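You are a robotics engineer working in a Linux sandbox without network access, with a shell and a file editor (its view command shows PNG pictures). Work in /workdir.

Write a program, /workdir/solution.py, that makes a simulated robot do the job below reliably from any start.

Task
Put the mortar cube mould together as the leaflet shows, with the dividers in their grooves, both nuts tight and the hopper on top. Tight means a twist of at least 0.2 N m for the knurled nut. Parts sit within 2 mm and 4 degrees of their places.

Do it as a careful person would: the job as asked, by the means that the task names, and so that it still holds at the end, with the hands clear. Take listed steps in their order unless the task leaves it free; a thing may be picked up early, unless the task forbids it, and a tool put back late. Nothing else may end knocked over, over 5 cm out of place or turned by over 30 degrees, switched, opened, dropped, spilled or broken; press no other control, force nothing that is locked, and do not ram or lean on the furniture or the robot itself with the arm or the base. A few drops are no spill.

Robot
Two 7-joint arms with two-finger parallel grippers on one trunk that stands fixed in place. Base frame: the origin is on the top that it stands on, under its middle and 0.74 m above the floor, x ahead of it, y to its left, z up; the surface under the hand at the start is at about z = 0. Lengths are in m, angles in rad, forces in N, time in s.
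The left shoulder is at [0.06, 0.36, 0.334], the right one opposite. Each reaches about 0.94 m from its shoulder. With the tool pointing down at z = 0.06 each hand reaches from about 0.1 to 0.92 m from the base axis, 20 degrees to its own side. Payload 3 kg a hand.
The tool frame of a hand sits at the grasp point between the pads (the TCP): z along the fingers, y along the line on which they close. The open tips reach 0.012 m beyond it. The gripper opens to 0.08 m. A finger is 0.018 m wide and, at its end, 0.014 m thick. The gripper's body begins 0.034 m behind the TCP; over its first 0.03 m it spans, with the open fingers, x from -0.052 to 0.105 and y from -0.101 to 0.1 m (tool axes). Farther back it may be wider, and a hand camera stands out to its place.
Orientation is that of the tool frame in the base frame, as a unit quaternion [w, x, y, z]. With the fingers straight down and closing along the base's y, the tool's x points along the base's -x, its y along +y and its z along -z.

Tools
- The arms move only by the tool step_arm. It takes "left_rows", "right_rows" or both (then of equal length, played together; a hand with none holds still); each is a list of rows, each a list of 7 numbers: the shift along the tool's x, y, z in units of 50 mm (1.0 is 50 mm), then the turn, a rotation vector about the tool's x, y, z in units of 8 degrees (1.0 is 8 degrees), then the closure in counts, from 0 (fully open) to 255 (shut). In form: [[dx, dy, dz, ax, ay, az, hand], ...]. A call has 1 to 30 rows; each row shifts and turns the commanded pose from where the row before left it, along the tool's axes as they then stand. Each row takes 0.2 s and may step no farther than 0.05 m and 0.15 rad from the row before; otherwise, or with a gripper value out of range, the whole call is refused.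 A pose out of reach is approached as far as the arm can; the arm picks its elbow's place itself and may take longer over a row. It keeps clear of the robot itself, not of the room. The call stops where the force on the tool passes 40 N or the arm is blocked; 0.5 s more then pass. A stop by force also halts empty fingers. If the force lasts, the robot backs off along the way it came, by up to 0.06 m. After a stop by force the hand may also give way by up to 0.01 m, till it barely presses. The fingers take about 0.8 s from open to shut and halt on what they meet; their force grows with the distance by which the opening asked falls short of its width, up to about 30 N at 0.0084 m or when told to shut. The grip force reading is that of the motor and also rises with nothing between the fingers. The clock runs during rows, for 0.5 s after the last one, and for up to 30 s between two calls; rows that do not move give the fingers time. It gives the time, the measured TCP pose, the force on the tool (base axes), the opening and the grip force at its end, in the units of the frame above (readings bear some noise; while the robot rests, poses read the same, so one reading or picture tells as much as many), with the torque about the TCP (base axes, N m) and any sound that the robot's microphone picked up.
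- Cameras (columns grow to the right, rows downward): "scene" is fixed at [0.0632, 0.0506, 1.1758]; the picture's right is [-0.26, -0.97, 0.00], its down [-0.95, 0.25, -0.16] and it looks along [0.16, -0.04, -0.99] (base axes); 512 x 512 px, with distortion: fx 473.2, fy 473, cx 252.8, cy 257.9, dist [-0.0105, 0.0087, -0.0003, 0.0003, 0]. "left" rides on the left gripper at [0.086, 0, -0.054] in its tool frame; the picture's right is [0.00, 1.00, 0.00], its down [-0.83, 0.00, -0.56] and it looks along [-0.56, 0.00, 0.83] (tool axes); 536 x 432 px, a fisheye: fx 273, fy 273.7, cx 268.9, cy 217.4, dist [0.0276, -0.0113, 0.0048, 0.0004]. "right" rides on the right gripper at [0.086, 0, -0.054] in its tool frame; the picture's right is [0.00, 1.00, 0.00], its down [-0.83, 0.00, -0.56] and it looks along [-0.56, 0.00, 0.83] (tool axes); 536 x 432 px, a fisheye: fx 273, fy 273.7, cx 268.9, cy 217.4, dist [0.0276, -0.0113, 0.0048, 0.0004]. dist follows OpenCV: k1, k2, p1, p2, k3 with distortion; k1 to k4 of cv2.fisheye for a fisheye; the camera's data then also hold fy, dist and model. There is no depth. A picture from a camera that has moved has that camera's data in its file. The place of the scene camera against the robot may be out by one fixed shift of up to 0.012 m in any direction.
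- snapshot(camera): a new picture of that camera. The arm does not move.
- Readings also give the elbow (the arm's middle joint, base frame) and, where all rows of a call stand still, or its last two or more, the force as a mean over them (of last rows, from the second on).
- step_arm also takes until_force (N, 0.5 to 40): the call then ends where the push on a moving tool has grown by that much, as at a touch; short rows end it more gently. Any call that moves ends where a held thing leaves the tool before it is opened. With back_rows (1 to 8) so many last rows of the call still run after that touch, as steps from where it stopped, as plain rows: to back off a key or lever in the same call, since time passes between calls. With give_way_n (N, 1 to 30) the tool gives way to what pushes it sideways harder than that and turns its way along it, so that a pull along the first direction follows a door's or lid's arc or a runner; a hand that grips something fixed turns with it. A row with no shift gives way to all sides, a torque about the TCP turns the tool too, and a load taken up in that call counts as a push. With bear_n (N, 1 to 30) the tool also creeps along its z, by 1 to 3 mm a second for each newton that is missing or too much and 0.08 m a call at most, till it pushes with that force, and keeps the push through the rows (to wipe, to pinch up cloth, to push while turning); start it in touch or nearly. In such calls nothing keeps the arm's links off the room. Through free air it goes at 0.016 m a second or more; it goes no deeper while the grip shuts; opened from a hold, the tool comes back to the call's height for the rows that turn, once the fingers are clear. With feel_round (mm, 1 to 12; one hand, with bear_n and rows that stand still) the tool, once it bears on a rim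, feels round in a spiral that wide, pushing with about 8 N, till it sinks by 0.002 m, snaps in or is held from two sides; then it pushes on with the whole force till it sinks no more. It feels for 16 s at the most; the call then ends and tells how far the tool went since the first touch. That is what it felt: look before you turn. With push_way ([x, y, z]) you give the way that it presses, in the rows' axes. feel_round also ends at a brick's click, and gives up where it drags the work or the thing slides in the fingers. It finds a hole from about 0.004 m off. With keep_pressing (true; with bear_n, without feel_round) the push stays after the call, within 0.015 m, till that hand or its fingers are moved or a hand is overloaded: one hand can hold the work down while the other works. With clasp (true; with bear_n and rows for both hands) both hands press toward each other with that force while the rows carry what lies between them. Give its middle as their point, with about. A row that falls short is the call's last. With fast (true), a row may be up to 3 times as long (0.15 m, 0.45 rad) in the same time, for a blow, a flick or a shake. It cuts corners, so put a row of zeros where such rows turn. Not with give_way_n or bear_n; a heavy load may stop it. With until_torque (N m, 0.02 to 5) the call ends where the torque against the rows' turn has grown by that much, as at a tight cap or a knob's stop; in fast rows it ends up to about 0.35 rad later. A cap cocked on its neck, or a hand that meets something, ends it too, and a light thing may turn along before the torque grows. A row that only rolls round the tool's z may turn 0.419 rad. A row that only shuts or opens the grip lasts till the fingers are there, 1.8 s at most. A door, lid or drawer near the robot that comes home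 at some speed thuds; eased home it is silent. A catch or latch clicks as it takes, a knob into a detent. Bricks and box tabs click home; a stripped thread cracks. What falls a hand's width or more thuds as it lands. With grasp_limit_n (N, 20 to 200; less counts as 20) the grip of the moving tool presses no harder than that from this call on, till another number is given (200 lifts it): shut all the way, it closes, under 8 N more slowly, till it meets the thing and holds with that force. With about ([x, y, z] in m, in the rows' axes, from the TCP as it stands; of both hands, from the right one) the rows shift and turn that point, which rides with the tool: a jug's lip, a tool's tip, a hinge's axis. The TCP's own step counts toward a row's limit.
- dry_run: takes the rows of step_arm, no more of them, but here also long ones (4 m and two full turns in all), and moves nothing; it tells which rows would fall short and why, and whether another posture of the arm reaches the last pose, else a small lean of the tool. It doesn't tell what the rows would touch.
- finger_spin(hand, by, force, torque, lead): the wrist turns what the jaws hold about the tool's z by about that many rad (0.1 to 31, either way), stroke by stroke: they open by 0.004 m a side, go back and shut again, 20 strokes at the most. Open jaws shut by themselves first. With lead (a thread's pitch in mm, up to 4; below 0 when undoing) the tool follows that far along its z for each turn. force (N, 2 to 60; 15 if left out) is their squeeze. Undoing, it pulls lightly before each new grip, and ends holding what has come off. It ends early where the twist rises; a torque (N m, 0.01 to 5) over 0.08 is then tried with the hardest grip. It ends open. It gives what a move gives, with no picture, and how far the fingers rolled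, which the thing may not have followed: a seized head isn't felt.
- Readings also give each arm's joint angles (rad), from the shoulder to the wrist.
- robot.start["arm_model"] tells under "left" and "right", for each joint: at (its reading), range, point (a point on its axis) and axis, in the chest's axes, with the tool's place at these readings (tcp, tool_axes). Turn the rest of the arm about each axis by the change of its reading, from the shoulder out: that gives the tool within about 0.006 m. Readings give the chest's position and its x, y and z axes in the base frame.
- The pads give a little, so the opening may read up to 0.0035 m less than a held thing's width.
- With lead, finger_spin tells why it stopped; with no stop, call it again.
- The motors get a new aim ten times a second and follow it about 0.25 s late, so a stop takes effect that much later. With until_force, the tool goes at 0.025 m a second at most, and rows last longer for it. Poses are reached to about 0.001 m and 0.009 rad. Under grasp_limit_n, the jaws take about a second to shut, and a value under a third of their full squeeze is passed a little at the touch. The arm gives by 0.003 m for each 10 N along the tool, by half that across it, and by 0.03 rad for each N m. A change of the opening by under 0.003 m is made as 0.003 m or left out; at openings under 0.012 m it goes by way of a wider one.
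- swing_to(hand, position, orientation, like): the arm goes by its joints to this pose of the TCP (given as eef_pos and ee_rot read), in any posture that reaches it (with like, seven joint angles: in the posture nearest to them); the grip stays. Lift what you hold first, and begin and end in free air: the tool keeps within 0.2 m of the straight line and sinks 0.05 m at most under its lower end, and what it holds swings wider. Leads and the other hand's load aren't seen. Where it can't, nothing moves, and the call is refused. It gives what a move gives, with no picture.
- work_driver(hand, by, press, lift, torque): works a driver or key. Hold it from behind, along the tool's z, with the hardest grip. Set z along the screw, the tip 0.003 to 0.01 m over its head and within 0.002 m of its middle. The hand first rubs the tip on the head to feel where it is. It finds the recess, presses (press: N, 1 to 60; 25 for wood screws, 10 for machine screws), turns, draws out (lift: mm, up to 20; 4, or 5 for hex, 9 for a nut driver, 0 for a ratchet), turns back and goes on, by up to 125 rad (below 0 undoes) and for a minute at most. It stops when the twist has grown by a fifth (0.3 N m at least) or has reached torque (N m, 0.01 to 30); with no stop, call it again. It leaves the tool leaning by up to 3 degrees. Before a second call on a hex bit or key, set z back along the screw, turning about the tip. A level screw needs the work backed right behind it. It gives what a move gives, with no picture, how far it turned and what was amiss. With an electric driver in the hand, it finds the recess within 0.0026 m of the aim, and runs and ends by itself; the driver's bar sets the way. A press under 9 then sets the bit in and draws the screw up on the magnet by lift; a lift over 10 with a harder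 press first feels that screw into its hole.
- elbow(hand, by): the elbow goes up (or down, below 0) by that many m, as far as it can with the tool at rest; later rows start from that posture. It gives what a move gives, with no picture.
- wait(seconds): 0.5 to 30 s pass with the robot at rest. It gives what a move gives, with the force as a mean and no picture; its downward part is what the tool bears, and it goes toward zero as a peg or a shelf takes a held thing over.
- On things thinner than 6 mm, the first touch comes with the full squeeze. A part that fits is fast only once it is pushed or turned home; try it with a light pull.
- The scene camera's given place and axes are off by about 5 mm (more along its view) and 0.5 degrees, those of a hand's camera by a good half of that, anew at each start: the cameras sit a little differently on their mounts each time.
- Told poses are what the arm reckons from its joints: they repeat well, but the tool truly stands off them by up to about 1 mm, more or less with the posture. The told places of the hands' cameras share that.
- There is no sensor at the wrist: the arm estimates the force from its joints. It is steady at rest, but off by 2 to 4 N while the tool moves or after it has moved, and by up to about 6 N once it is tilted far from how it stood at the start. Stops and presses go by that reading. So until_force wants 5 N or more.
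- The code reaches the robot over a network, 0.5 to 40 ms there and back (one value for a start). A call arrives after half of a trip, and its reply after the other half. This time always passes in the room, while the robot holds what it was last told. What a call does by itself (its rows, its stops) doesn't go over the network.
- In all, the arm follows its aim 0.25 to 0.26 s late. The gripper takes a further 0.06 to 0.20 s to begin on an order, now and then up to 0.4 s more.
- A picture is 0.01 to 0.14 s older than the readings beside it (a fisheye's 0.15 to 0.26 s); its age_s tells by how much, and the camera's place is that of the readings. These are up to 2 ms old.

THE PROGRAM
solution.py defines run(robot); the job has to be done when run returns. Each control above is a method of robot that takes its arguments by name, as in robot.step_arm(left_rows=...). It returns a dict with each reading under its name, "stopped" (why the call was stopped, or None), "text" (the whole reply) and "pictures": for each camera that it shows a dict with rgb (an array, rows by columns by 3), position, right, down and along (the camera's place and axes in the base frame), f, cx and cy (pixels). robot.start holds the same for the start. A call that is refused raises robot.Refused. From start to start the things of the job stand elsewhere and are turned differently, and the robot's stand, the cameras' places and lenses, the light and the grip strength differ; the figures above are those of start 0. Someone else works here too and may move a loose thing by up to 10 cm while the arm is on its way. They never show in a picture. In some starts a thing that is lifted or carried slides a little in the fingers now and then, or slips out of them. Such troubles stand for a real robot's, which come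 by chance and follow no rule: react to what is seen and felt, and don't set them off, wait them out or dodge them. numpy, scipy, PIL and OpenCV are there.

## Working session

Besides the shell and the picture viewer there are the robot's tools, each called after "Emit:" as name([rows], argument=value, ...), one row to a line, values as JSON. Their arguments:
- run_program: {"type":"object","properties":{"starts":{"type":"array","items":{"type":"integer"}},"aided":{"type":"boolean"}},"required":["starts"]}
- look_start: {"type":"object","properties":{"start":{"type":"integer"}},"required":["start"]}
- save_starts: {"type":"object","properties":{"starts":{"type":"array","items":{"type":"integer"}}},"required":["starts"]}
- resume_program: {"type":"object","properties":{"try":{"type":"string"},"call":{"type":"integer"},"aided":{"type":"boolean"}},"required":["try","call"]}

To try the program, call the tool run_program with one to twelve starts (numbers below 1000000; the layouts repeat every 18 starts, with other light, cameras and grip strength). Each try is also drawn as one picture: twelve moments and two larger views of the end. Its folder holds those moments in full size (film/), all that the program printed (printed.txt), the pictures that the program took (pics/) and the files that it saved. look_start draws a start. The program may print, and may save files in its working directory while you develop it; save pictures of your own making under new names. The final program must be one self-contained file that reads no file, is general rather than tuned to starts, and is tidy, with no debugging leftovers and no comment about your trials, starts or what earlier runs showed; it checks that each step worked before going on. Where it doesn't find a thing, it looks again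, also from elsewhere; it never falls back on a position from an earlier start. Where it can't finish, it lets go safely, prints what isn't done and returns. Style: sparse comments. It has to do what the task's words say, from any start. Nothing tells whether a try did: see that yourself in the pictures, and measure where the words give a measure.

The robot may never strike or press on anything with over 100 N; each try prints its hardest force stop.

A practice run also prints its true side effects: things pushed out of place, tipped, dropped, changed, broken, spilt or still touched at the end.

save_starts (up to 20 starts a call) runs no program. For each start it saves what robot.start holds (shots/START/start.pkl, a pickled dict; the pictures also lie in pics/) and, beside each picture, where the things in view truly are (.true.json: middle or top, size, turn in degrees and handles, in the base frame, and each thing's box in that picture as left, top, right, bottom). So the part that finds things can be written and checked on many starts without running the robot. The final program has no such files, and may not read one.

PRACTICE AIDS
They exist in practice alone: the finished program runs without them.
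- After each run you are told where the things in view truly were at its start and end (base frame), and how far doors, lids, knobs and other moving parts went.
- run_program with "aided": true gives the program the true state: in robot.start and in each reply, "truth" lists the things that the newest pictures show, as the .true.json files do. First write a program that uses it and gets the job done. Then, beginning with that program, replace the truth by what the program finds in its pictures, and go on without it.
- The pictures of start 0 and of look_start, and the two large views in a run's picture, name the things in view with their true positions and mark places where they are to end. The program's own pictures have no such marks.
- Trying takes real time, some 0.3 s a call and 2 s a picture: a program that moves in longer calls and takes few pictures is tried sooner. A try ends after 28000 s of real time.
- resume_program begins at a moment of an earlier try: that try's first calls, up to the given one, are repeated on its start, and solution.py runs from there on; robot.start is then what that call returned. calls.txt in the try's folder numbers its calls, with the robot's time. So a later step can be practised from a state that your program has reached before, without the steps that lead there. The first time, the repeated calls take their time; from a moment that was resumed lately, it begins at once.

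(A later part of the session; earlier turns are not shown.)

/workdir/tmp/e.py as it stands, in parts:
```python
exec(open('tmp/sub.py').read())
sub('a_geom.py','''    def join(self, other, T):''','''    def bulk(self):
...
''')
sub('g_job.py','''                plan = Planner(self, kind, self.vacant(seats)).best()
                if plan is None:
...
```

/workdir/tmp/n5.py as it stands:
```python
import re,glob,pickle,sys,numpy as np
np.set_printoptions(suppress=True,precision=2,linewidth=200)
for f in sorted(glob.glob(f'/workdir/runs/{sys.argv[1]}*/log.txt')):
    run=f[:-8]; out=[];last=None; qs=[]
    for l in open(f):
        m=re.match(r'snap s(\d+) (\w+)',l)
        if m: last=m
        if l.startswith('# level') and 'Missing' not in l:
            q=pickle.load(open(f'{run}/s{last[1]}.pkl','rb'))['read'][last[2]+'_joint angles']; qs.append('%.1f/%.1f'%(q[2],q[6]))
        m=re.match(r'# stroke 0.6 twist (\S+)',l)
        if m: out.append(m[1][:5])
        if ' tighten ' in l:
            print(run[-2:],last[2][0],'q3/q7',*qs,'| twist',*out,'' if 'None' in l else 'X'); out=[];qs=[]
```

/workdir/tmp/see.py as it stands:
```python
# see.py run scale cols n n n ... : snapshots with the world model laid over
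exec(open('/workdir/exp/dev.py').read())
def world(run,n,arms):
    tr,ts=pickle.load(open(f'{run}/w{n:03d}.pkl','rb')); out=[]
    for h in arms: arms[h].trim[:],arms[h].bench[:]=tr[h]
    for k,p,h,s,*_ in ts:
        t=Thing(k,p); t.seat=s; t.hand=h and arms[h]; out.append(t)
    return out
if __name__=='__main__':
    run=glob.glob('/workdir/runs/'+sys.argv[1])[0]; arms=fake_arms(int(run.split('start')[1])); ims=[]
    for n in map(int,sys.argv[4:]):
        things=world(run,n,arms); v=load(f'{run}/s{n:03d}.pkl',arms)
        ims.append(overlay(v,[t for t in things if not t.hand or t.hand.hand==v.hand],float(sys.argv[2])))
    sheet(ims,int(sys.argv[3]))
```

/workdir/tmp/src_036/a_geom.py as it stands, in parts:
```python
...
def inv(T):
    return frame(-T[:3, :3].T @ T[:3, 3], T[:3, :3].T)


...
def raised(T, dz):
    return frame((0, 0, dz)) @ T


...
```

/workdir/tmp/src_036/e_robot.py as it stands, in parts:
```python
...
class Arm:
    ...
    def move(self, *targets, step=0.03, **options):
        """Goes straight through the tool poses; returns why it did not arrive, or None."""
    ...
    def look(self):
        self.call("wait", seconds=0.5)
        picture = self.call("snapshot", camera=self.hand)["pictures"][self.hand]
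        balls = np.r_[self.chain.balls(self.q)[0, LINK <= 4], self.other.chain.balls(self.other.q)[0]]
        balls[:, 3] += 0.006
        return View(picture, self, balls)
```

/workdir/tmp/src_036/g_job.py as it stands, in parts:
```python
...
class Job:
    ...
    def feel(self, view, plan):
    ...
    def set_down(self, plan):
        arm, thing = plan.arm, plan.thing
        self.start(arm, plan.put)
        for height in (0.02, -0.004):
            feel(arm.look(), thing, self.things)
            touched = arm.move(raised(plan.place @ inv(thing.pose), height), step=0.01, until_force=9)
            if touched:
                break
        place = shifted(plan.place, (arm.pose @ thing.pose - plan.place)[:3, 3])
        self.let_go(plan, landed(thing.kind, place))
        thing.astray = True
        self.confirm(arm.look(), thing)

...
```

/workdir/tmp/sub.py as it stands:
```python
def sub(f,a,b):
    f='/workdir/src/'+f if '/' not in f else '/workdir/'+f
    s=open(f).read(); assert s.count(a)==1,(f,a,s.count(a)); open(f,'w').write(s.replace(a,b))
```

```bash
cd /workdir && python tmp/n5.py 036; python tmp/n5.py 032; grep -n "# level\|# stroke" runs/036_start55/log.txt | cut -c1-200 | head -80; cat exp/rec.py exp/rec2.py
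```

```text
55 l q3/q7 0.1/-2.0 0.1/-2.0 0.2/-2.6 0.2/-2.6 0.2/-2.5 | twist 0.43 
55 l q3/q7 0.2/0.8 0.2/0.9 0.7/-2.6 0.7/-2.5 0.8/-2.6 | twist 0.59 
24 l q3/q7 0.1/-2.3 0.0/-2.3 0.1/-2.6 0.1/-2.6 0.2/-2.2 | twist 0.37 
24 r q3/q7 0.2/-1.0 0.2/-1.0 -0.2/0.9 -0.2/1.1 -0.2/1.1 | twist 0.05 0.38 
25 r q3/q7 0.1/0.1 0.1/0.1 0.0/1.0 0.1/1.1 0.1/0.8 | twist 0.36 
25 r q3/q7 -0.1/0.5 -0.0/0.5 -0.1/1.1 -0.1/1.1 0.0/0.6 | twist 0.39 
27 r q3/q7 0.1/-1.0 0.1/-0.9 -0.2/1.0 -0.2/1.0 -0.1/0.6 | twist 0.13 0.35 
27 l q3/q7 -0.0/-0.5 -0.0/-0.5 0.4/-2.5 0.5/-2.6 0.5/-2.5 | twist 0.25 0.40 
28 l q3/q7 0.0/0.8 -0.0/0.8 0.7/-2.4 0.7/-2.6 0.7/-2.4 | twist 0.13 0.59 
28 r q3/q7 0.0/1.0 0.0/1.0 0.0/1.1 0.1/1.0 0.1/0.9 | twist 0.42 
30 l q3/q7 0.3/-2.5 0.2/-2.4 0.3/-2.5 0.4/-2.5 0.5/-2.5 0.4/-1.7 | twist 0.23 0.31 
30 r q3/q7 0.1/-0.5 0.1/-0.5 -0.1/1.1 -0.1/1.0 -0.0/1.1 | twist 0.38 
35 l q3/q7 0.0/-2.0 0.0/-2.0 0.2/-2.5 0.2/-2.7 0.2/-2.7 | twist 0.32 
35 l q3/q7 0.0/-1.9 0.0/-1.9 0.2/-2.6 0.2/-2.6 0.2/-2.2 | twist -0.07 0.53 
41 l q3/q7 0.0/-2.0 0.0/-2.0 0.2/-2.7 0.2/-2.7 0.2/-2.4 | twist 0.38 
41 r q3/q7 0.0/0.9 0.0/0.9 -0.0/1.0 0.0/1.0 0.1/0.8 | twist 0.17 0.33 
44 l q3/q7 0.1/-2.7 -0.0/-2.7 0.1/-2.6 0.1/-2.6 0.1/-2.1 | twist 0.27 0.34 
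44 l q3/q7 0.2/-3.2 0.2/-3.1 0.1/-2.6 0.2/-2.6 0.1/-2.2 | twist 0.28 
51 l q3/q7 0.0/0.4 0.0/0.4 0.5/-2.6 0.5/-2.6 0.5/-2.4 | twist 0.13 0.31 
51 r q3/q7 -0.0/1.3 -0.0/1.3 0.0/1.0 -0.0/1.0 0.0/0.9 | twist 0.08 0.41 
55 l q3/q7 0.0/1.1 0.0/1.1 0.8/-2.4 0.8/-2.6 0.8/-2.6 | twist 0.54 
55 l q3/q7 -0.0/0.8 -0.0/0.8 0.5/-2.6 0.7/-2.6 0.7/-2.4 | twist 0.14 0.39 
56 l q3/q7 0.4/-2.9 0.3/-2.8 0.3/-2.6 0.4/-2.5 0.3/-2.2 | twist 0.38 
94 l q3/q7 -0.0/-1.9 -0.0/-1.9 0.3/-2.6 0.5/-2.6 0.5/-2.4 | twist 0.11 0.42 
94 r q3/q7 0.7/1.8 0.7/1.8 0.7/1.8 0.7/1.8 0.7/1.8 | twist 0.21 0.35 
282:# level 71.8 [0.59 257.21]
287:# level 71.4 [0.54 302.71]
292:# stroke 3.8 twist 0.02
297:# stroke 3.8 twist -0.02
303:# stroke 3.8 twist 0.03
308:# stroke 3.8 twist 0.01
312:# level 69.2 [0.76 306.29]
318:# stroke 3.8 twist -0.07
323:# stroke 3.8 twist -0.01
329:# stroke 3.8 twist 0.04
334:# stroke 3.8 twist -0.03
338:# level 67.2 [0.87 321.00]
343:# stroke 3.8 twist 0.16
349:# stroke 3.8 twist -0.12
354:# stroke 3.8 twist 0.62
359:# stroke 3.8 twist 0.48
363:# level 65.4 [0.56 324.05]
372:# stroke 0.6 twist 0.43
377:# stroke 1.2 twist 0.33
430:# level 71.8 [0.77 245.85]
435:# level 71.5 [0.92 305.75]
440:# stroke 3.8 twist 0.03
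445:# stroke 3.8 twist -0.03
450:# stroke 3.8 twist 0.02
455:# stroke 3.8 twist -0.06
459:# level 69.2 [0.57 316.14]
464:# stroke 3.8 twist -0.02
470:# stroke 3.8 twist -0.03
475:# stroke 3.8 twist 0.02
481:# stroke 3.8 twist 0.01
485:# level 66.6 [0.69 315.71]
490:# stroke 3.7 twist -0.01
496:# stroke 3.7 twist 0.03
501:# stroke 3.7 twist 0.39
505:# level 65.6 [0.79 321.26]
513:# stroke 0.6 twist 0.59
518:# stroke 1.2 twist 0.25


# dev recorder: saves every snapshot with readings, logs every call
import pickle as _pk, time as _tm, traceback as _tb
np.set_printoptions(suppress=True, linewidth=200, precision=2)
_call = Arm.call
_count = [0]; _calls = [0]
def _log(*a): print(*a,file=open('log.txt','a'))
def _v(x,d=1): return '['+' '.join(f'{v:.{d}f}' for v in x)+']'
def _six(T): return _v(T[:3,3]*1e3)+_v(rotvec(T)/DEG)
def _logged(self, name, **kw):
    _calls[0]+=1
    try:
        r = _call(self, name, **kw)
    except Trouble as e:
        _log(f'!! REFUSED {name} {e}',_v(kw.get('like',[]),2)); raise
    if name == 'snapshot':
        c = kw['camera']; p = dict(r['pictures'][c]); p['cam'] = c; p['truth'] = r.get('truth')
        p['read'] = {k: v for k, v in self.readings.items() if k not in ('pictures', 'truth', 'text', 'arm_model', 'scene', 'left', 'right')}
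        _pk.dump(p, open(f's{_count[0]:03d}.pkl', 'wb')); line = f'snap s{_count[0]:03d} {c}'; _count[0] += 1
    elif 't' in r:
        h = self.hand
        opts = ' '.join(f'{k}={v:.3g}' if isinstance(v,float) else f'{k}={v}' for k, v in kw.items() if not k.endswith('_rows') and k not in ('position', 'orientation', 'like', 'hand'))
        line = f"c{_calls[0]} {r['t']:.0f}s {name} {h[0]} n={len(kw.get(h + '_rows', []))} {opts} p={_v(np.array(r[h + '_eef_pos']) * 1e3)} F={_v(r[h + '_wrist_force'])} Tz={r[h+'_torque'][2]} w={r[h + '_gripper_width']}"
        if 'like' in kw: line += f" J={_v(r[h + '_joint angles'], 2)} dq={np.abs(np.array(kw['like']) - r[h + '_joint angles']).max():.2f}"
        extra = [l for l in r['text'].split('\n') if not l.startswith(('stops so far','t:', 'left_', 'right_', 'chest', 'left joints', 'right joints'))]
        if extra: line += ' | ' + ' / '.join(extra).replace("the force on the tool changed by as much as was asked; the commanded pose now lies on the row's line, as far along as the tool got","touch")
    else:
        line = f"{name} {r['text']}"
    _log(line)
    return r
Arm.call = _logged

def _wrap(cls,name,after):
    f=getattr(cls,name)
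    def g(self,*a,**k):
        t0=_tm.process_time()
        try: r=f(self,*a,**k)
        except Trouble as e:
            after(self,repr(e),_tm.process_time()-t0,*a); raise
        after(self,r,_tm.process_time()-t0,*a); return r
    setattr(cls,name,g)
_job=[None]; _grasp=[np.eye(4)]
def _state(job): return ({a.hand:(a.trim.copy(),a.bench.copy()) for a in job.arms},[(t.kind,t.pose,t.hand and t.hand.hand,t.seat,t.astray,t.tight) for t in job.things])
def _restore(job,f):
    tr,ts=_pk.load(open(f,'rb')); job.things=[]; job.floor=0.0
    for a in job.arms: a.trim[:],a.bench[:]=tr[a.hand]
    for k,p,h,s,*more in ts:
        t=Thing(k,p); t.seat=s; job.things.append(t)
        if more: t.astray,t.tight=more
        if h: t.hand=job.arms[HANDS.index(h)]; t.hand.held=t; t.hand.closure=255
def _save(): _pk.dump(_state(_job[0]),open(f'c{_calls[0]}.pkl','wb'))
_init=Job.__init__
def _i(self,robot): _init(self,robot); _job[0]=self
Job.__init__=_i
_look=Arm.look
def _lk(self):
    _pk.dump(_state(_job[0]),open(f'w{_count[0]:03d}.pkl','wb')); return _look(self)
Arm.look=_lk
def _sv(job,r,dt):
    _pk.dump(_state(job),open('survey.pkl','wb'))
    for a in job.arms: _log('# trim',a.hand,_six(a.trim))
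    _log('# things',len(job.things),f'cpu {dt:.0f}')
_wrap(Job,'survey',_sv)
def _pl(pl,p,dt):
    _save()
    if p and not p.put: return _log(f'## c{_calls[0]} plan shove',pl.kind,p.arm.hand,_six(p.pick.tool),_v(p.pick.shift*1e3),_six(p.place),f'cpu {dt:.0f}')
    if p: _grasp[0]=g=p.grasp.held
    _log(f'## c{_calls[0]} plan',pl.kind,p and f"{p.arm.hand} {p.cost:.1f} from {_v(p.thing.xy*1e3,0)} grasp {_v(g[:2,3]*1e3,0)} pitch {np.arcsin(g[2,0])/DEG:.0f} skew {p.grasp.skew} "+('seat '+_v(p.seat[:2,3]*1e3,0) if p.seat is not None else 'to '+_six(p.place)),f'cpu {dt:.0f}')
_wrap(Planner,'best',_pl)
_wrap(Job,'confirm',lambda job,r,dt,v,t:_log('# confirm',t.kind,r or '',_six(t.pose),_v(support([v],t,job.things),2)))
_feel=feel
def feel(v,t,o):
    r=_feel(v,t,o); _log('# feel',t.kind,_six(t.pose@_grasp[0]),f'{r:.2f}'); return r
_sup=support; _last=[None]
def support(v,t,o=()):
    r=_sup(v,t,o); _last[0]=r,t.pose; return r
_wrap(Job,'sight',lambda job,r,dt,v,k,p:_log('# sight',_v(_last[0][0],2),_six(_last[0][1]),r if isinstance(r,str) else 'seat off '+_six(inv(_last[0][1]@p)@r)))
_wrap(Job,'line_up',lambda job,r,dt,p:_log('# part in seat frame',r if isinstance(r,str) else _six(inv(r@p.thing.pose)@p.arm.pose@p.thing.pose)))
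_wrap(Job,'check_seat',lambda job,r,dt,v,t:_log('## seated',t.kind,r or '',_six(inv(t.pose)@_last[0][1]),_v(_last[0][0],2)))
_wrap(Job,'level',lambda job,r,dt,v,t:_log('# level',r if isinstance(r,str) else f'{r*1e3:.1f}',_v(support([v],t,job.things),2)))
_wrap(Job,'tighten',lambda job,r,dt,t:(_save(),_log(f'## c{_calls[0]} tighten',r,f'cpu {dt:.0f}')))
_recover=Job.recover
def _rc(job,e):
    _save(); _log(f'## c{_calls[0]} TROUBLE',repr(e)); return _recover(job,e)
Job.recover=_rc
_run=run
def _guard(f,*a):
    try: f(*a)
    except Exception as e:
        _log('!! '+_tb.format_exc()); print('FAILED',repr(e))
    _save(); _log(f'## c{_calls[0]} end')
def run(robot): _guard(_run,robot)
_wrap(Job,'stroke',lambda job,r,dt,a,n,t,by,*_:_log('# stroke %.1f twist'%by,r if isinstance(r,str) else '%.2f'%r))
_lc=label_contrast
def label_contrast(*a):
    r=_lc(*a); _log('# label contrast',r); return r
_wrap(Job,'find_label',lambda job,r,dt:_log('## label',r,'base yaw %.0f'%(yaw_of(job.base.pose)/DEG)))
_wrap(Hunt,'best',lambda h,r,dt:_log('## hunt',h.kind,f's{_count[0]-len(h.views)}+{len(h.views)}',_six(r[0]),'up',_v(r[0][2,:3],2),'%.2f'%r[1],f'cpu {dt:.0f}'))
_wrap(Job,'shove',lambda job,r,dt,p:_log('## shoved',r,p.thing.kind,_six(p.place),_six(p.thing.pose)))
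```

```bash
cd /workdir && export OMP_NUM_THREADS=1 && cat tmp/z.py && grep -n "snap\|# level" runs/036_start55/log.txt | sed -n 54,90p
```

```text
# z.py run scale cols x0 y0 x1 y1 snaps.. : crops, without and with the model
exec(open('/workdir/tmp/see.py').read().split("if __name__")[0])
run='/workdir/runs/'+sys.argv[1]; arms=fake_arms(int(run.split('start')[1])); sc=float(sys.argv[2]); crop=list(map(int,sys.argv[4:8])); ims=[]
for n in sys.argv[8:]:
    k=abs(int(n)); things=world(run,k,arms); v=load(f'{run}/s{k:03d}.pkl',arms)
    ims.append(overlay(v,[] if n[0]=='-' else [t for t in things if not t.hand or t.hand.hand==v.hand],sc,crop))
sheet(ims,int(sys.argv[3]))
266:snap s053 left
275:snap s054 left
280:snap s055 left
282:# level 71.8 [0.59 257.21]
285:snap s056 left
287:# level 71.4 [0.54 302.71]
310:snap s057 left
312:# level 69.2 [0.76 306.29]
336:snap s058 left
338:# level 67.2 [0.87 321.00]
361:snap s059 left
363:# level 65.4 [0.56 324.05]
384:snap s060 left
388:snap s061 left
392:snap s062 left
396:snap s063 left
401:snap s064 left
407:snap s065 left
413:snap s066 left
422:snap s067 left
428:snap s068 left
430:# level 71.8 [0.77 245.85]
433:snap s069 left
435:# level 71.5 [0.92 305.75]
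457:snap s070 left
459:# level 69.2 [0.57 316.14]
483:snap s071 left
485:# level 66.6 [0.69 315.71]
503:snap s072 left
505:# level 65.6 [0.79 321.26]
528:snap s073 right
532:snap s074 right
536:snap s075 right
540:snap s076 right
546:snap s077 right
552:snap s078 right
558:snap s079 right
```

```bash
cd /workdir && export OMP_NUM_THREADS=1 && python tmp/z.py 036_start55 3 4 210 290 330 400 -56 56 -59 59 -69 69 -70 70
```

```text
(no output)
```

View /workdir/tmp/m.png

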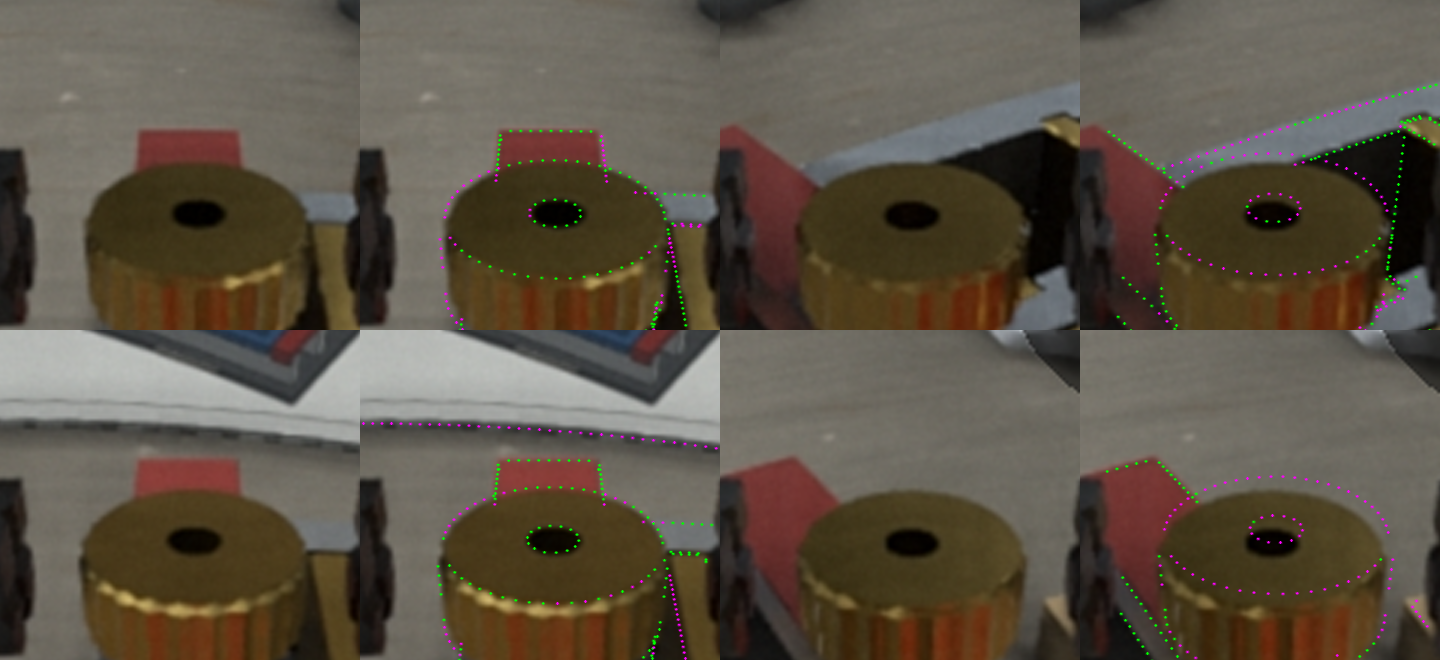

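```bash
cd /workdir && cat tmp/sub.py && python - <<'E'
exec(open('tmp/sub.py').read())
sub('g_job.py',"""        for height in (0.02, -0.004):
            feel(arm.look(), thing, self.things)
            touched = arm.move(raised(plan.place @ inv(thing.pose), height), step=0.01, until_force=9)
""","""        for height, step in ((0.02, 0.01), (-0.004, 0.002)):
            feel(arm.look(), thing, self.things)
            touched = arm.move(raised(plan.place @ inv(thing.pose), height), step=step, until_force=9)
""")
E
./mk.sh; awk 'length>120{print FILENAME": "FNR": "length}' src/*.py
```

```text
def sub(f,a,b):
    f='/workdir/src/'+f if '/' not in f else '/workdir/'+f
    s=open(f).read(); assert s.count(a)==1,(f,a,s.count(a)); open(f,'w').write(s.replace(a,b))
src/c_view.py: 130: 121
src/c_viewfind.py: 129: 123
src/c_viewfind.py: 143: 121
src/c_viewhunt.py: 44: 124
src/c_viewhunt.py: 77: 122
src/d_arm.py: 146: 124
src/f_plan.py: 41: 125
src/f_plan.py: 51: 126
src/f_plan.py: 81: 122
src/f_plan.py: 82: 121
src/f_plan.py: 84: 122
src/f_plan.py: 91: 121
src/f_plan.py: 126: 125
src/f_plan.py: 153: 123
src/f_plan.py: 262: 127
src/f_plan.py: 374: 126
src/g_job.py: 164: 133
src/g_job.py: 415: 122
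```

Emit:
run_program(starts=[108,109,110,111,112,114,119,120,121,122,124,125])

```text
start 108: the program ran to its end; ended at 1166 s after 797 calls; force stops 0; side effects: none; picture: runs/037_start108/film.png
truly, at the start (base frame, m): mould base middle [0.359, 0.008, 0.038], turned -97.0 degrees; mould middle wall middle [0.254, 0.052, 0.02], turned -98.0 degrees; mould side wall middle [0.205, 0.033, 0.02], turned -106.0 degrees; mould side wall middle [0.127, -0.229, 0.02], turned -12.0 degrees; mould divider middle [0.486, 0.323, 0.026], turned -97.0 degrees; mould divider middle [0.481, 0.285, 0.026], turned -97.0 degrees; mould divider middle [0.476, 0.247, 0.026], turned -97.0 degrees; mould divider middle [0.471, 0.21, 0.026], turned -97.0 degrees; clamp bar middle [0.471, -0.074, 0.009], turned 165.0 degrees; mould divider middle [0.303, -0.192, 0.026], turned -97.0 degrees; mould divider middle [0.299, -0.23, 0.026], turned -97.0 degrees; mould divider middle [0.294, -0.268, 0.026], turned -97.0 degrees; mould divider middle [0.289, -0.305, 0.026], turned -97.0 degrees; clamp bar middle [0.252, 0.358, 0.009], turned 22.0 degrees; filling hopper middle [0.457, -0.311, 0.02], turned -118.0 degrees; knurled nut middle [0.568, 0.338, 0.009], turned -61.0 degrees
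truly, at the end (base frame, m): mould base middle [0.359, 0.008, 0.038], turned -97.0 degrees; mould middle wall middle [0.359, 0.008, 0.035], turned -97.0 degrees; mould side wall middle [0.305, 0.015, 0.035], turned -97.0 degrees; mould side wall middle [0.413, 0.001, 0.035], turned 83.0 degrees; mould divider middle [0.329, -0.013, 0.035], turned -97.0 degrees; mould divider middle [0.323, -0.06, 0.035], turned -97.0 degrees; mould divider middle [0.395, 0.075, 0.035], turned 83.0 degrees; mould divider middle [0.388, 0.028, 0.035], turned -97.0 degrees; clamp bar middle [0.347, -0.09, 0.056], turned 83.0 degrees; mould divider middle [0.382, -0.02, 0.035], turned -97.0 degrees; mould divider middle [0.376, -0.067, 0.035], turned -97.0 degrees; mould divider middle [0.335, 0.035, 0.035], turned 83.0 degrees; mould divider middle [0.342, 0.082, 0.035], turned 83.0 degrees; clamp bar middle [0.371, 0.105, 0.056], turned -97.0 degrees; filling hopper middle [0.359, 0.008, 0.068], turned 83.0 degrees; knurled nut middle [0.371, 0.105, 0.074], turned -36.0 degrees
The mould is put together.

start 109: the program ran to its end; ended at 1185 s after 807 calls; force stops 0; side effects: none; picture: runs/037_start109/film.png
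truly, at the start (base frame, m): mould base middle [0.348, 0.003, 0.038], turned 95.0 degrees; mould middle wall middle [0.139, -0.023, 0.02], turned -94.0 degrees; mould side wall middle [0.253, 0.341, 0.02], turned -97.0 degrees; mould side wall middle [0.144, -0.184, 0.02], turned 6.0 degrees; mould divider middle [0.315, 0.297, 0.026], turned -93.0 degrees; mould divider middle [0.313, 0.259, 0.026], turned -93.0 degrees; mould divider middle [0.31, 0.221, 0.026], turned -93.0 degrees; mould divider middle [0.308, 0.183, 0.026], turned -93.0 degrees; clamp bar middle [0.421, 0.412, 0.009], turned -170.0 degrees; mould divider middle [0.304, -0.227, 0.026], turned -92.0 degrees; mould divider middle [0.303, -0.265, 0.026], turned -92.0 degrees; mould divider middle [0.302, -0.303, 0.026], turned -92.0 degrees; mould divider middle [0.301, -0.341, 0.026], turned -92.0 degrees; clamp bar middle [0.181, 0.232, 0.009], turned -170.0 degrees; filling hopper middle [0.471, -0.388, 0.02], turned -149.0 degrees; knurled nut middle [0.474, -0.035, 0.009], turned -171.0 degrees
truly, at the end (base frame, m): mould base middle [0.348, 0.003, 0.038], turned 95.0 degrees; mould middle wall middle [0.348, 0.003, 0.035], turned -85.0 degrees; mould side wall middle [0.402, 0.008, 0.035], turned 95.0 degrees; mould side wall middle [0.294, -0.002, 0.035], turned -85.0 degrees; mould divider middle [0.368, 0.077, 0.035], turned -85.0 degrees; mould divider middle [0.315, 0.072, 0.035], turned 95.0 degrees; mould divider middle [0.319, 0.025, 0.035], turned -85.0 degrees; mould divider middle [0.323, -0.023, 0.035], turned 95.0 degrees; clamp bar middle [0.358, -0.094, 0.056], turned 95.0 degrees; mould divider middle [0.328, -0.071, 0.035], turned -85.0 degrees; mould divider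 middle [0.374, 0.029, 0.035], turned -85.0 degrees; mould divider middle [0.378, -0.018, 0.035], turned -85.0 degrees; mould divider middle [0.381, -0.066, 0.035], turned -85.0 degrees; clamp bar middle [0.339, 0.101, 0.056], turned -84.0 degrees; filling hopper middle [0.348, 0.005, 0.068], turned -85.0 degrees; knurled nut middle [0.339, 0.101, 0.074], turned 160.0 degrees
The mould is put together.

start 110: the program ran to its end; ended at 1073 s after 733 calls; force stops 0; side effects: none; picture: runs/037_start110/film.png
truly, at the start (base frame, m): mould base middle [0.383, 0.069, 0.038], turned 73.0 degrees; mould middle wall middle [0.031, 0.155, 0.02], turned -34.0 degrees; mould side wall middle [0.179, 0.225, 0.02], turned -83.0 degrees; mould side wall middle [0.141, -0.19, 0.02], turned -85.0 degrees; mould divider middle [0.243, 0.363, 0.026], turned -91.0 degrees; mould divider middle [0.243, 0.325, 0.026], turned -91.0 degrees; mould divider middle [0.242, 0.287, 0.026], turned -91.0 degrees; mould divider middle [0.242, 0.249, 0.026], turned -91.0 degrees; clamp bar middle [0.534, 0.375, 0.009], turned 8.0 degrees; mould divider middle [0.36, -0.147, 0.026], turned -85.0 degrees; mould divider middle [0.364, -0.185, 0.026], turned -85.0 degrees; mould divider middle [0.367, -0.222, 0.026], turned -85.0 degrees; mould divider middle [0.37, -0.26, 0.026], turned -85.0 degrees; clamp bar middle [0.423, 0.329, 0.009], turned -81.0 degrees; filling hopper middle [0.483, -0.19, 0.02], turned -80.0 degrees; knurled nut middle [0.441, 0.405, 0.009], turned -43.0 degrees
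truly, at the end (base frame, m): mould base middle [0.383, 0.069, 0.038], turned 73.0 degrees; mould middle wall middle [0.383, 0.069, 0.035], turned -107.0 degrees; mould side wall middle [0.331, 0.085, 0.035], turned -108.0 degrees; mould side wall middle [0.435, 0.052, 0.035], turned 73.0 degrees; mould divider middle [0.402, 0.038, 0.035], turned -107.0 degrees; mould divider middle [0.43, 0.129, 0.035], turned -107.0 degrees; mould divider middle [0.386, -0.008, 0.035], turned 73.0 degrees; mould divider middle [0.416, 0.084, 0.035], turned 73.0 degrees; clamp bar middle [0.354, -0.025, 0.056], turned 72.0 degrees; mould divider middle [0.364, 0.1, 0.035], turned 72.0 degrees; mould divider middle [0.335, 0.008, 0.035], turned -107.0 degrees; mould divider middle [0.379, 0.145, 0.035], turned -107.0 degrees; mould divider middle [0.35, 0.054, 0.035], turned 72.0 degrees; clamp bar middle [0.413, 0.163, 0.056], turned 72.0 degrees; filling hopper middle [0.383, 0.069, 0.068], turned -107.0 degrees; knurled nut middle [0.354, -0.025, 0.074], turned 162.0 degrees
The mould is put together.

start 111: the program ran to its end; ended at 1157 s after 798 calls; force stops 0; side effects: none; picture: runs/037_start111/film.png
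truly, at the start (base frame, m): mould base middle [0.455, 0.046, 0.038], turned 93.0 degrees; mould middle wall middle [0.209, 0.142, 0.02], turned 168.0 degrees; mould side wall middle [0.285, 0.359, 0.02], turned -91.0 degrees; mould side wall middle [0.164, -0.063, 0.02], turned 64.0 degrees; mould divider middle [0.352, 0.374, 0.026], turned -95.0 degrees; mould divider middle [0.349, 0.336, 0.026], turned -95.0 degrees; mould divider middle [0.346, 0.299, 0.026], turned -95.0 degrees; mould divider middle [0.343, 0.261, 0.026], turned -95.0 degrees; clamp bar middle [0.482, 0.277, 0.009], turned -35.0 degrees; mould divider middle [0.313, -0.185, 0.026], turned -97.0 degrees; mould divider middle [0.309, -0.223, 0.026], turned -97.0 degrees; mould divider middle [0.304, -0.26, 0.026], turned -97.0 degrees; mould divider middle [0.3, -0.298, 0.026], turned -97.0 degrees; clamp bar middle [0.179, 0.279, 0.009], turned -21.0 degrees; filling hopper middle [0.482, -0.314, 0.02], turned -82.0 degrees; knurled nut middle [0.613, 0.275, 0.009], turned 37.0 degrees
truly, at the end (base frame, m): mould base middle [0.455, 0.046, 0.038], turned 93.0 degrees; mould middle wall middle [0.455, 0.046, 0.035], turned -87.0 degrees; mould side wall middle [0.401, 0.043, 0.035], turned -87.0 degrees; mould side wall middle [0.509, 0.049, 0.035], turned 93.0 degrees; mould divider middle [0.478, 0.119, 0.035], turned -87.0 degrees; mould divider middle [0.486, -0.024, 0.035], turned -87.0 degrees; mould divider middle [0.483, 0.023, 0.035], turned 93.0 degrees; mould divider middle [0.481, 0.071, 0.035], turned -87.0 degrees; clamp bar middle [0.449, 0.144, 0.056], turned 93.0 degrees; mould divider middle [0.432, -0.028, 0.035], turned -86.0 degrees; mould divider middle [0.429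, 0.02, 0.035], turned -87.0 degrees; mould divider middle [0.426, 0.068, 0.035], turned -87.0 degrees; mould divider middle [0.423, 0.116, 0.035], turned -86.0 degrees; clamp bar middle [0.46, -0.052, 0.056], turned -87.0 degrees; filling hopper middle [0.455, 0.046, 0.068], turned 93.0 degrees; knurled nut middle [0.46, -0.052, 0.074], turned 130.0 degrees
The mould is put together.

start 112: the program ran to its end; ended at 1708 s after 1093 calls; force stops 2, the hardest at 41 N; side effects: none; picture: runs/037_start112/film.png
truly, at the start (base frame, m): mould base middle [0.302, 0.294, 0.038], turned 150.0 degrees; mould side wall middle [0.044, 0.618, 0.02], turned 121.0 degrees; mould side wall middle [0.199, -0.141, 0.02], turned -152.0 degrees; mould divider middle [0.19, 0.567, 0.026], turned -84.0 degrees; mould divider middle [0.194, 0.529, 0.026], turned -84.0 degrees; mould divider middle [0.198, 0.492, 0.026], turned -84.0 degrees; mould divider middle [0.202, 0.454, 0.026], turned -84.0 degrees; clamp bar middle [0.268, 0.642, 0.009], turned 12.0 degrees; mould divider middle [0.291, 0.076, 0.026], turned -80.0 degrees; mould divider middle [0.297, 0.039, 0.026], turned -80.0 degrees; mould divider middle [0.304, 0.001, 0.026], turned -80.0 degrees; mould divider middle [0.311, -0.036, 0.026], turned -80.0 degrees; clamp bar middle [0.319, 0.507, 0.009], turned -104.0 degrees; filling hopper middle [0.537, 0.007, 0.02], turned 86.0 degrees; knurled nut middle [0.181, 0.703, 0.009], turned -95.0 degrees; knurled nut middle [0.429, 0.597, 0.009], turned 170.0 degrees
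truly, at the end (base frame, m): mould base middle [0.311, 0.263, 0.038], turned 132.0 degrees; mould middle wall middle [0.311, 0.263, 0.035], turned 133.0 degrees; mould side wall middle [0.27, 0.227, 0.035], turned -48.0 degrees; mould side wall middle [0.351, 0.299, 0.035], turned 133.0 degrees; mould divider middle [0.347, 0.264, 0.035], turned -48.0 degrees; mould divider middle [0.315, 0.299, 0.035], turned -48.0 degrees; mould divider middle [0.282, 0.335, 0.035], turned 131.0 degrees; clamp bar middle [0.377, 0.191, 0.056], turned -48.0 degrees; mould divider middle [0.275, 0.263, 0.035], turned -47.0 degrees; mould divider middle [0.242, 0.298, 0.035], turned -48.0 degrees; mould divider middle [0.34, 0.193, 0.035], turned 132.0 degrees; clamp bar middle [0.244, 0.336, 0.056], turned -48.0 degrees; filling hopper middle [0.311, 0.263, 0.068], turned 132.0 degrees; knurled nut middle [0.377, 0.191, 0.074], turned 43.0 degrees; knurled nut middle [0.245, 0.336, 0.074], turned 85.0 degrees
The mould is put together.

start 114: the program ran to its end; ended at 1196 s after 801 calls; force stops 0; side effects: none; picture: runs/037_start114/film.png
truly, at the start (base frame, m): mould base middle [0.328, 0.091, 0.038], turned -101.0 degrees; mould middle wall middle [0.163, 0.009, 0.02], turned -93.0 degrees; mould side wall middle [0.007, 0.188, 0.02], turned -49.0 degrees; mould side wall middle [0.252, -0.173, 0.02], turned 94.0 degrees; mould divider middle [0.233, 0.416, 0.026], turned -90.0 degrees; mould divider middle [0.234, 0.378, 0.026], turned -90.0 degrees; mould divider middle [0.234, 0.34, 0.026], turned -90.0 degrees; mould divider middle [0.234, 0.302, 0.026], turned -90.0 degrees; clamp bar middle [0.353, 0.307, 0.009], turned -119.0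 degrees; mould divider middle [0.101, -0.007, 0.026], turned -94.0 degrees; mould divider middle [0.098, -0.045, 0.026], turned -94.0 degrees; mould divider middle [0.096, -0.082, 0.026], turned -94.0 degrees; mould divider middle [0.094, -0.12, 0.026], turned -94.0 degrees; clamp bar middle [0.459, 0.477, 0.009], turned 141.0 degrees; filling hopper middle [0.42, -0.262, 0.02], turned -4.0 degrees; knurled nut middle [0.349, 0.425, 0.009], turned 110.0 degrees
truly, at the end (base frame, m): mould base middle [0.328, 0.091, 0.038], turned -101.0 degrees; mould middle wall middle [0.328, 0.092, 0.035], turned 79.0 degrees; mould side wall middle [0.275, 0.102, 0.035], turned -101.0 degrees; mould side wall middle [0.381, 0.082, 0.035], turned 79.0 degrees; mould divider middle [0.297, 0.073, 0.035], turned 80.0 degrees; mould divider middle [0.315, 0.167, 0.035], turned 79.0 degrees; mould divider middle [0.351, 0.063, 0.035], turned -100.0 degrees; mould divider middle [0.359, 0.11, 0.035], turned -100.0 degrees; clamp bar middle [0.346, 0.188, 0.056], turned 80.0 degrees; mould divider middle [0.289, 0.026, 0.035], turned 80.0 degrees; mould divider middle [0.306, 0.12, 0.035], turned 79.0 degrees; mould divider middle [0.342, 0.016, 0.035], turned -101.0 degrees; mould divider middle [0.368, 0.157, 0.035], turned -101.0 degrees; clamp bar middle [0.31, -0.005, 0.056], turned -100.0 degrees; filling hopper middle [0.328, 0.092, 0.068], turned -101.0 degrees; knurled nut middle [0.346, 0.188, 0.074], turned 11.0 degrees
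The mould is put together.

start 119: the program ran to its end; ended at 1196 s after 815 calls; force stops 0; side effects: none; picture: runs/037_start119/film.png
truly, at the start (base frame, m): mould base middle [0.427, -0.075, 0.038], turned -97.0 degrees; mould middle wall middle [0.136, -0.073, 0.02], turned 178.0 degrees; mould side wall middle [0.145, 0.106, 0.02], turned -15.0 degrees; mould side wall middle [0.51, -0.445, 0.02], turned -178.0 degrees; mould divider middle [0.294, 0.199, 0.026], turned -86.0 degrees; mould divider middle [0.297, 0.161, 0.026], turned -86.0 degrees; mould divider middle [0.3, 0.123, 0.026], turned -86.0 degrees; mould divider middle [0.302, 0.086, 0.026], turned -86.0 degrees; clamp bar middle [0.449, 0.321, 0.009], turned 169.0 degrees; mould divider middle [0.28, -0.285, 0.026], turned -81.0 degrees; mould divider middle [0.286, -0.323, 0.026], turned -81.0 degrees; mould divider middle [0.292, -0.36, 0.026], turned -81.0 degrees; mould divider middle [0.298, -0.398, 0.026], turned -81.0 degrees; clamp bar middle [0.431, 0.216, 0.009], turned -77.0 degrees; filling hopper middle [0.444, -0.328, 0.02], turned -86.0 degrees; knurled nut middle [0.173, 0.241, 0.009], turned -129.0 degrees
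truly, at the end (base frame, m): mould base middle [0.427, -0.075, 0.038], turned -97.0 degrees; mould middle wall middle [0.427, -0.075, 0.035], turned 83.0 degrees; mould side wall middle [0.374, -0.068, 0.035], turned -97.0 degrees; mould side wall middle [0.481, -0.082, 0.035], turned 83.0 degrees; mould divider middle [0.464, -0.007, 0.035], turned -97.0 degrees; mould divider middle [0.451, -0.102, 0.035], turned 83.0 degrees; mould divider middle [0.445, -0.15, 0.035], turned -97.0 degrees; mould divider middle [0.458, -0.055, 0.035], turned -97.0 degrees; clamp bar middle [0.416, -0.173, 0.056], turned -97.0 degrees; mould divider middle [0.409, -0.001, 0.035], turned 83.0 degrees; mould divider middle [0.391, -0.144, 0.035], turned 82.0 degrees; mould divider middle [0.397, -0.096, 0.035], turned -97.0 degrees; mould divider middle [0.403, -0.048, 0.035], turned 82.0 degrees; clamp bar middle [0.441, 0.022, 0.056], turned -97.0 degrees; filling hopper middle [0.428, -0.075, 0.068], turned 83.0 degrees; knurled nut middle [0.415, -0.172, 0.074], turned -138.0 degrees
The mould is put together.

start 120: the program ran to its end; ended at 1120 s after 770 calls; force stops 0; side effects: none; picture: runs/037_start120/film.png
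truly, at the start (base frame, m): mould base middle [0.391, 0.224, 0.038], turned -86.0 degrees; mould middle wall middle [0.25, 0.217, 0.02], turned 89.0 degrees; mould side wall middle [0.171, 0.563, 0.02], turned 134.0 degrees; mould side wall middle [0.221, -0.16, 0.02], turned 98.0 degrees; mould divider middle [0.37, 0.508, 0.026], turned -97.0 degrees; mould divider middle [0.365, 0.47, 0.026], turned -97.0 degrees; mould divider middle [0.36, 0.433, 0.026], turned -97.0 degrees; mould divider middle [0.355, 0.395, 0.026], turned -97.0 degrees; clamp bar middle [0.129, 0.222, 0.009], turned -86.0 degrees; mould divider middle [0.313, 0.023, 0.026], turned -86.0 degrees; mould divider middle [0.316, -0.015, 0.026], turned -86.0 degrees; mould divider middle [0.319, -0.053, 0.026], turned -86.0 degrees; mould divider middle [0.322, -0.091, 0.026], turned -86.0 degrees; clamp bar middle [0.523, 0.518, 0.009], turned -143.0 degrees; filling hopper middle [0.508, -0.116, 0.02], turned -170.0 degrees; knurled nut middle [0.448, 0.418, 0.009], turned -78.0 degrees
truly, at the end (base frame, m): mould base middle [0.391, 0.224, 0.038], turned -86.0 degrees; mould middle wall middle [0.392, 0.224, 0.035], turned -86.0 degrees; mould side wall middle [0.337, 0.22, 0.035], turned -86.0 degrees; mould side wall middle [0.445, 0.228, 0.035], turned 94.0 degrees; mould divider middle [0.369, 0.15, 0.035], turned 93.0 degrees; mould divider middle [0.365, 0.198, 0.035], turned -86.0 degrees; mould divider middle [0.363, 0.246, 0.035], turned -86.0 degrees; mould divider middle [0.36, 0.294, 0.035], turned -86.0 degrees; clamp bar middle [0.385, 0.322, 0.056], turned 94.0 degrees; mould divider middle [0.417, 0.25, 0.035], turned -86.0 degrees; mould divider middle [0.414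, 0.298, 0.035], turned 94.0 degrees; mould divider middle [0.42, 0.202, 0.035], turned 94.0 degrees; mould divider middle [0.423, 0.154, 0.035], turned 94.0 degrees; clamp bar middle [0.397, 0.126, 0.056], turned -86.0 degrees; filling hopper middle [0.391, 0.224, 0.068], turned 94.0 degrees; knurled nut middle [0.385, 0.322, 0.074], turned -152.0 degrees
The mould is put together.

start 121: the program ran to its end; ended at 1173 s after 797 calls; force stops 0; side effects: none; picture: runs/037_start121/film.png
truly, at the start (base frame, m): mould base middle [0.44, -0.185, 0.038], turned -178.0 degrees; mould middle wall middle [0.23, -0.25, 0.02], turned -99.0 degrees; mould side wall middle [0.14, 0.109, 0.02], turned -23.0 degrees; mould side wall middle [0.238, -0.498, 0.02], turned 102.0 degrees; mould divider middle [0.397, 0.17, 0.026], turned -97.0 degrees; mould divider middle [0.392, 0.132, 0.026], turned -97.0 degrees; mould divider middle [0.387, 0.095, 0.026], turned -97.0 degrees; mould divider middle [0.382, 0.057, 0.026], turned -97.0 degrees; clamp bar middle [0.574, 0.204, 0.009], turned -76.0 degrees; mould divider middle [0.369, -0.341, 0.026], turned -85.0 degrees; mould divider middle [0.373, -0.379, 0.026], turned -85.0 degrees; mould divider middle [0.376, -0.417, 0.026], turned -85.0 degrees; mould divider middle [0.38, -0.455, 0.026], turned -85.0 degrees; clamp bar middle [0.61, 0.155, 0.009], turned 96.0 degrees; filling hopper middle [0.503, -0.363, 0.02], turned -88.0 degrees; knurled nut middle [0.281, 0.098, 0.009], turned -130.0 degrees
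truly, at the end (base frame, m): mould base middle [0.44, -0.185, 0.038], turned -178.0 degrees; mould middle wall middle [0.44, -0.185, 0.035], turned 2.0 degrees; mould side wall middle [0.442, -0.238, 0.035], turned 2.0 degrees; mould side wall middle [0.438, -0.131, 0.035], turned -178.0 degrees; mould divider middle [0.465, -0.21, 0.035], turned 2.0 degrees; mould divider middle [0.513, -0.209, 0.035], turned -177.0 degrees; mould divider middle [0.369, -0.214, 0.035], turned 3.0 degrees; mould divider middle [0.415, -0.158, 0.035], turned -178.0 degrees; clamp bar middle [0.342, -0.189, 0.056], turned -178.0 degrees; mould divider middle [0.417, -0.212, 0.035], turned -177.0 degrees; mould divider middle [0.367, -0.161, 0.035], turned 2.0 degrees; mould divider middle [0.463, -0.156, 0.035], turned 2.0 degrees; mould divider middle [0.511, -0.154, 0.035], turned 2.0 degrees; clamp bar middle [0.538, -0.18, 0.056], turned -177.0 degrees; filling hopper middle [0.441, -0.185, 0.068], turned 2.0 degrees; knurled nut middle [0.538, -0.181, 0.074], turned -123.0 degrees
The mould is put together.

start 122: the program ran to its end; ended at 1035 s after 733 calls; force stops 0; side effects: none; picture: runs/037_start122/film.png
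truly, at the start (base frame, m): mould base middle [0.402, 0.063, 0.038], turned -107.0 degrees; mould middle wall middle [0.248, 0.124, 0.02], turned -99.0 degrees; mould side wall middle [0.483, 0.486, 0.02], turned -174.0 degrees; mould side wall middle [0.093, 0.079, 0.02], turned 79.0 degrees; mould divider middle [0.37, 0.356, 0.026], turned -111.0 degrees; mould divider middle [0.356, 0.32, 0.026], turned -111.0 degrees; mould divider middle [0.343, 0.285, 0.026], turned -111.0 degrees; mould divider middle [0.329, 0.249, 0.026], turned -111.0 degrees; clamp bar middle [0.245, 0.42, 0.009], turned 171.0 degrees; mould divider middle [0.278, -0.135, 0.026], turned -109.0 degrees; mould divider middle [0.266, -0.171, 0.026], turned -109.0 degrees; mould divider middle [0.253, -0.206, 0.026], turned -109.0 degrees; mould divider middle [0.24, -0.242, 0.026], turned -109.0 degrees; clamp bar middle [0.503, 0.231, 0.009], turned 67.0 degrees; filling hopper middle [0.415, -0.239, 0.02], turned 49.0 degrees; knurled nut middle [0.538, 0.303, 0.009], turned 129.0 degrees
truly, at the end (base frame, m): mould base middle [0.402, 0.063, 0.038], turned -108.0 degrees; mould middle wall middle [0.401, 0.063, 0.035], turned 72.0 degrees; mould side wall middle [0.35, 0.08, 0.035], turned -107.0 degrees; mould side wall middle [0.453, 0.047, 0.035], turned 73.0 degrees; mould divider middle [0.406, -0.013, 0.035], turned -108.0 degrees; mould divider middle [0.354, 0.003, 0.035], turned -107.0 degrees; mould divider middle [0.397, 0.14, 0.035], turned -108.0 degrees; mould divider middle [0.383, 0.095, 0.035], turned -107.0 degrees; clamp bar middle [0.431, 0.157, 0.056], turned 73.0 degrees; mould divider middle [0.368, 0.049, 0.035], turned 73.0 degrees; mould divider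 middle [0.449, 0.124, 0.035], turned -108.0 degrees; mould divider middle [0.42, 0.032, 0.035], turned 72.0 degrees; mould divider middle [0.435, 0.078, 0.035], turned -108.0 degrees; clamp bar middle [0.372, -0.031, 0.056], turned 73.0 degrees; filling hopper middle [0.402, 0.063, 0.068], turned -108.0 degrees; knurled nut middle [0.431, 0.157, 0.074], turned 156.0 degrees
The mould is put together.

start 124: the program ran to its end; ended at 1147 s after 794 calls; force stops 0; side effects: none; picture: runs/037_start124/film.png
truly, at the start (base frame, m): mould base middle [0.419, 0.074, 0.038], turned -106.0 degrees; mould middle wall middle [0.171, 0.08, 0.02], turned 8.0 degrees; mould side wall middle [0.579, 0.444, 0.02], turned -13.0 degrees; mould side wall middle [0.173, -0.122, 0.02], turned 97.0 degrees; mould divider middle [0.417, 0.42, 0.026], turned -113.0 degrees; mould divider middle [0.403, 0.385, 0.026], turned -113.0 degrees; mould divider middle [0.388, 0.35, 0.026], turned -113.0 degrees; mould divider middle [0.373, 0.315, 0.026], turned -113.0 degrees; clamp bar middle [0.598, 0.344, 0.009], turned 100.0 degrees; mould divider middle [0.312, -0.078, 0.026], turned -104.0 degrees; mould divider middle [0.303, -0.115, 0.026], turned -104.0 degrees; mould divider middle [0.294, -0.152, 0.026], turned -104.0 degrees; mould divider middle [0.285, -0.189, 0.026], turned -104.0 degrees; clamp bar middle [0.247, 0.236, 0.009], turned -57.0 degrees; filling hopper middle [0.434, -0.174, 0.02], turned -95.0 degrees; knurled nut middle [0.563, 0.529, 0.009], turned 11.0 degrees
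truly, at the end (base frame, m): mould base middle [0.419, 0.074, 0.038], turned -106.0 degrees; mould middle wall middle [0.419, 0.074, 0.035], turned 74.0 degrees; mould side wall middle [0.471, 0.059, 0.035], turned 74.0 degrees; mould side wall middle [0.367, 0.089, 0.035], turned -106.0 degrees; mould divider middle [0.4, 0.104, 0.035], turned 74.0 degrees; mould divider middle [0.387, 0.058, 0.035], turned 74.0 degrees; mould divider middle [0.413, 0.15, 0.035], turned 74.0 degrees; mould divider middle [0.374, 0.012, 0.035], turned -106.0 degrees; clamp bar middle [0.446, 0.169, 0.056], turned 74.0 degrees; mould divider middle [0.425, -0.003, 0.035], turned -106.0 degrees; mould divider middle [0.465, 0.135, 0.035], turned -106.0 degrees; mould divider middle [0.438, 0.043, 0.035], turned -106.0 degrees; mould divider middle [0.452, 0.089, 0.035], turned -106.0 degrees; clamp bar middle [0.393, -0.021, 0.056], turned -106.0 degrees; filling hopper middle [0.419, 0.074, 0.068], turned 74.0 degrees; knurled nut middle [0.446, 0.168, 0.073], turned -141.0 degrees
The mould is put together.

start 125: the program ran to its end; ended at 1127 s after 742 calls; force stops 0; side effects: none; picture: runs/037_start125/film.png
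truly, at the start (base frame, m): mould base middle [0.409, -0.161, 0.038], turned -79.0 degrees; mould middle wall middle [0.143, -0.061, 0.02], turned -50.0 degrees; mould side wall middle [0.181, 0.191, 0.02], turned -161.0 degrees; mould side wall middle [0.311, -0.486, 0.02], turned -47.0 degrees; mould divider middle [0.35, 0.138, 0.026], turned -92.0 degrees; mould divider middle [0.349, 0.1, 0.026], turned -92.0 degrees; mould divider middle [0.348, 0.062, 0.026], turned -92.0 degrees; mould divider middle [0.347, 0.024, 0.026], turned -92.0 degrees; clamp bar middle [0.227, -0.272, 0.009], turned 89.0 degrees; mould divider middle [0.41, -0.362, 0.026], turned -77.0 degrees; mould divider middle [0.418, -0.399, 0.026], turned -77.0 degrees; mould divider middle [0.426, -0.436, 0.026], turned -77.0 degrees; mould divider middle [0.435, -0.473, 0.026], turned -77.0 degrees; clamp bar middle [0.538, 0.134, 0.009], turned -97.0 degrees; filling hopper middle [0.542, -0.414, 0.02], turned 102.0 degrees; knurled nut middle [0.217, -0.198, 0.009], turned 34.0 degrees
truly, at the end (base frame, m): mould base middle [0.409, -0.161, 0.038], turned -79.0 degrees; mould middle wall middle [0.41, -0.161, 0.035], turned 101.0 degrees; mould side wall middle [0.356, -0.171, 0.035], turned -79.0 degrees; mould side wall middle [0.462, -0.151, 0.035], turned 101.0 degrees; mould divider middle [0.397, -0.237, 0.035], turned 101.0 degrees; mould divider middle [0.369, -0.096, 0.035], turned 101.0 degrees; mould divider middle [0.432, -0.132, 0.035], turned 101.0 degrees; mould divider middle [0.441, -0.18, 0.035], turned -79.0 degrees; clamp bar middle [0.427, -0.258, 0.056], turned -79.0 degrees; mould divider middle [0.387, -0.19, 0.035], turned -79.0 degrees; mould divider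 middle [0.378, -0.143, 0.035], turned -79.0 degrees; mould divider middle [0.45, -0.227, 0.035], turned 101.0 degrees; mould divider middle [0.423, -0.085, 0.035], turned 101.0 degrees; clamp bar middle [0.391, -0.064, 0.056], turned -79.0 degrees; filling hopper middle [0.409, -0.16, 0.068], turned 101.0 degrees; knurled nut middle [0.391, -0.065, 0.074], turned 95.0 degrees
The mould is put together.
```

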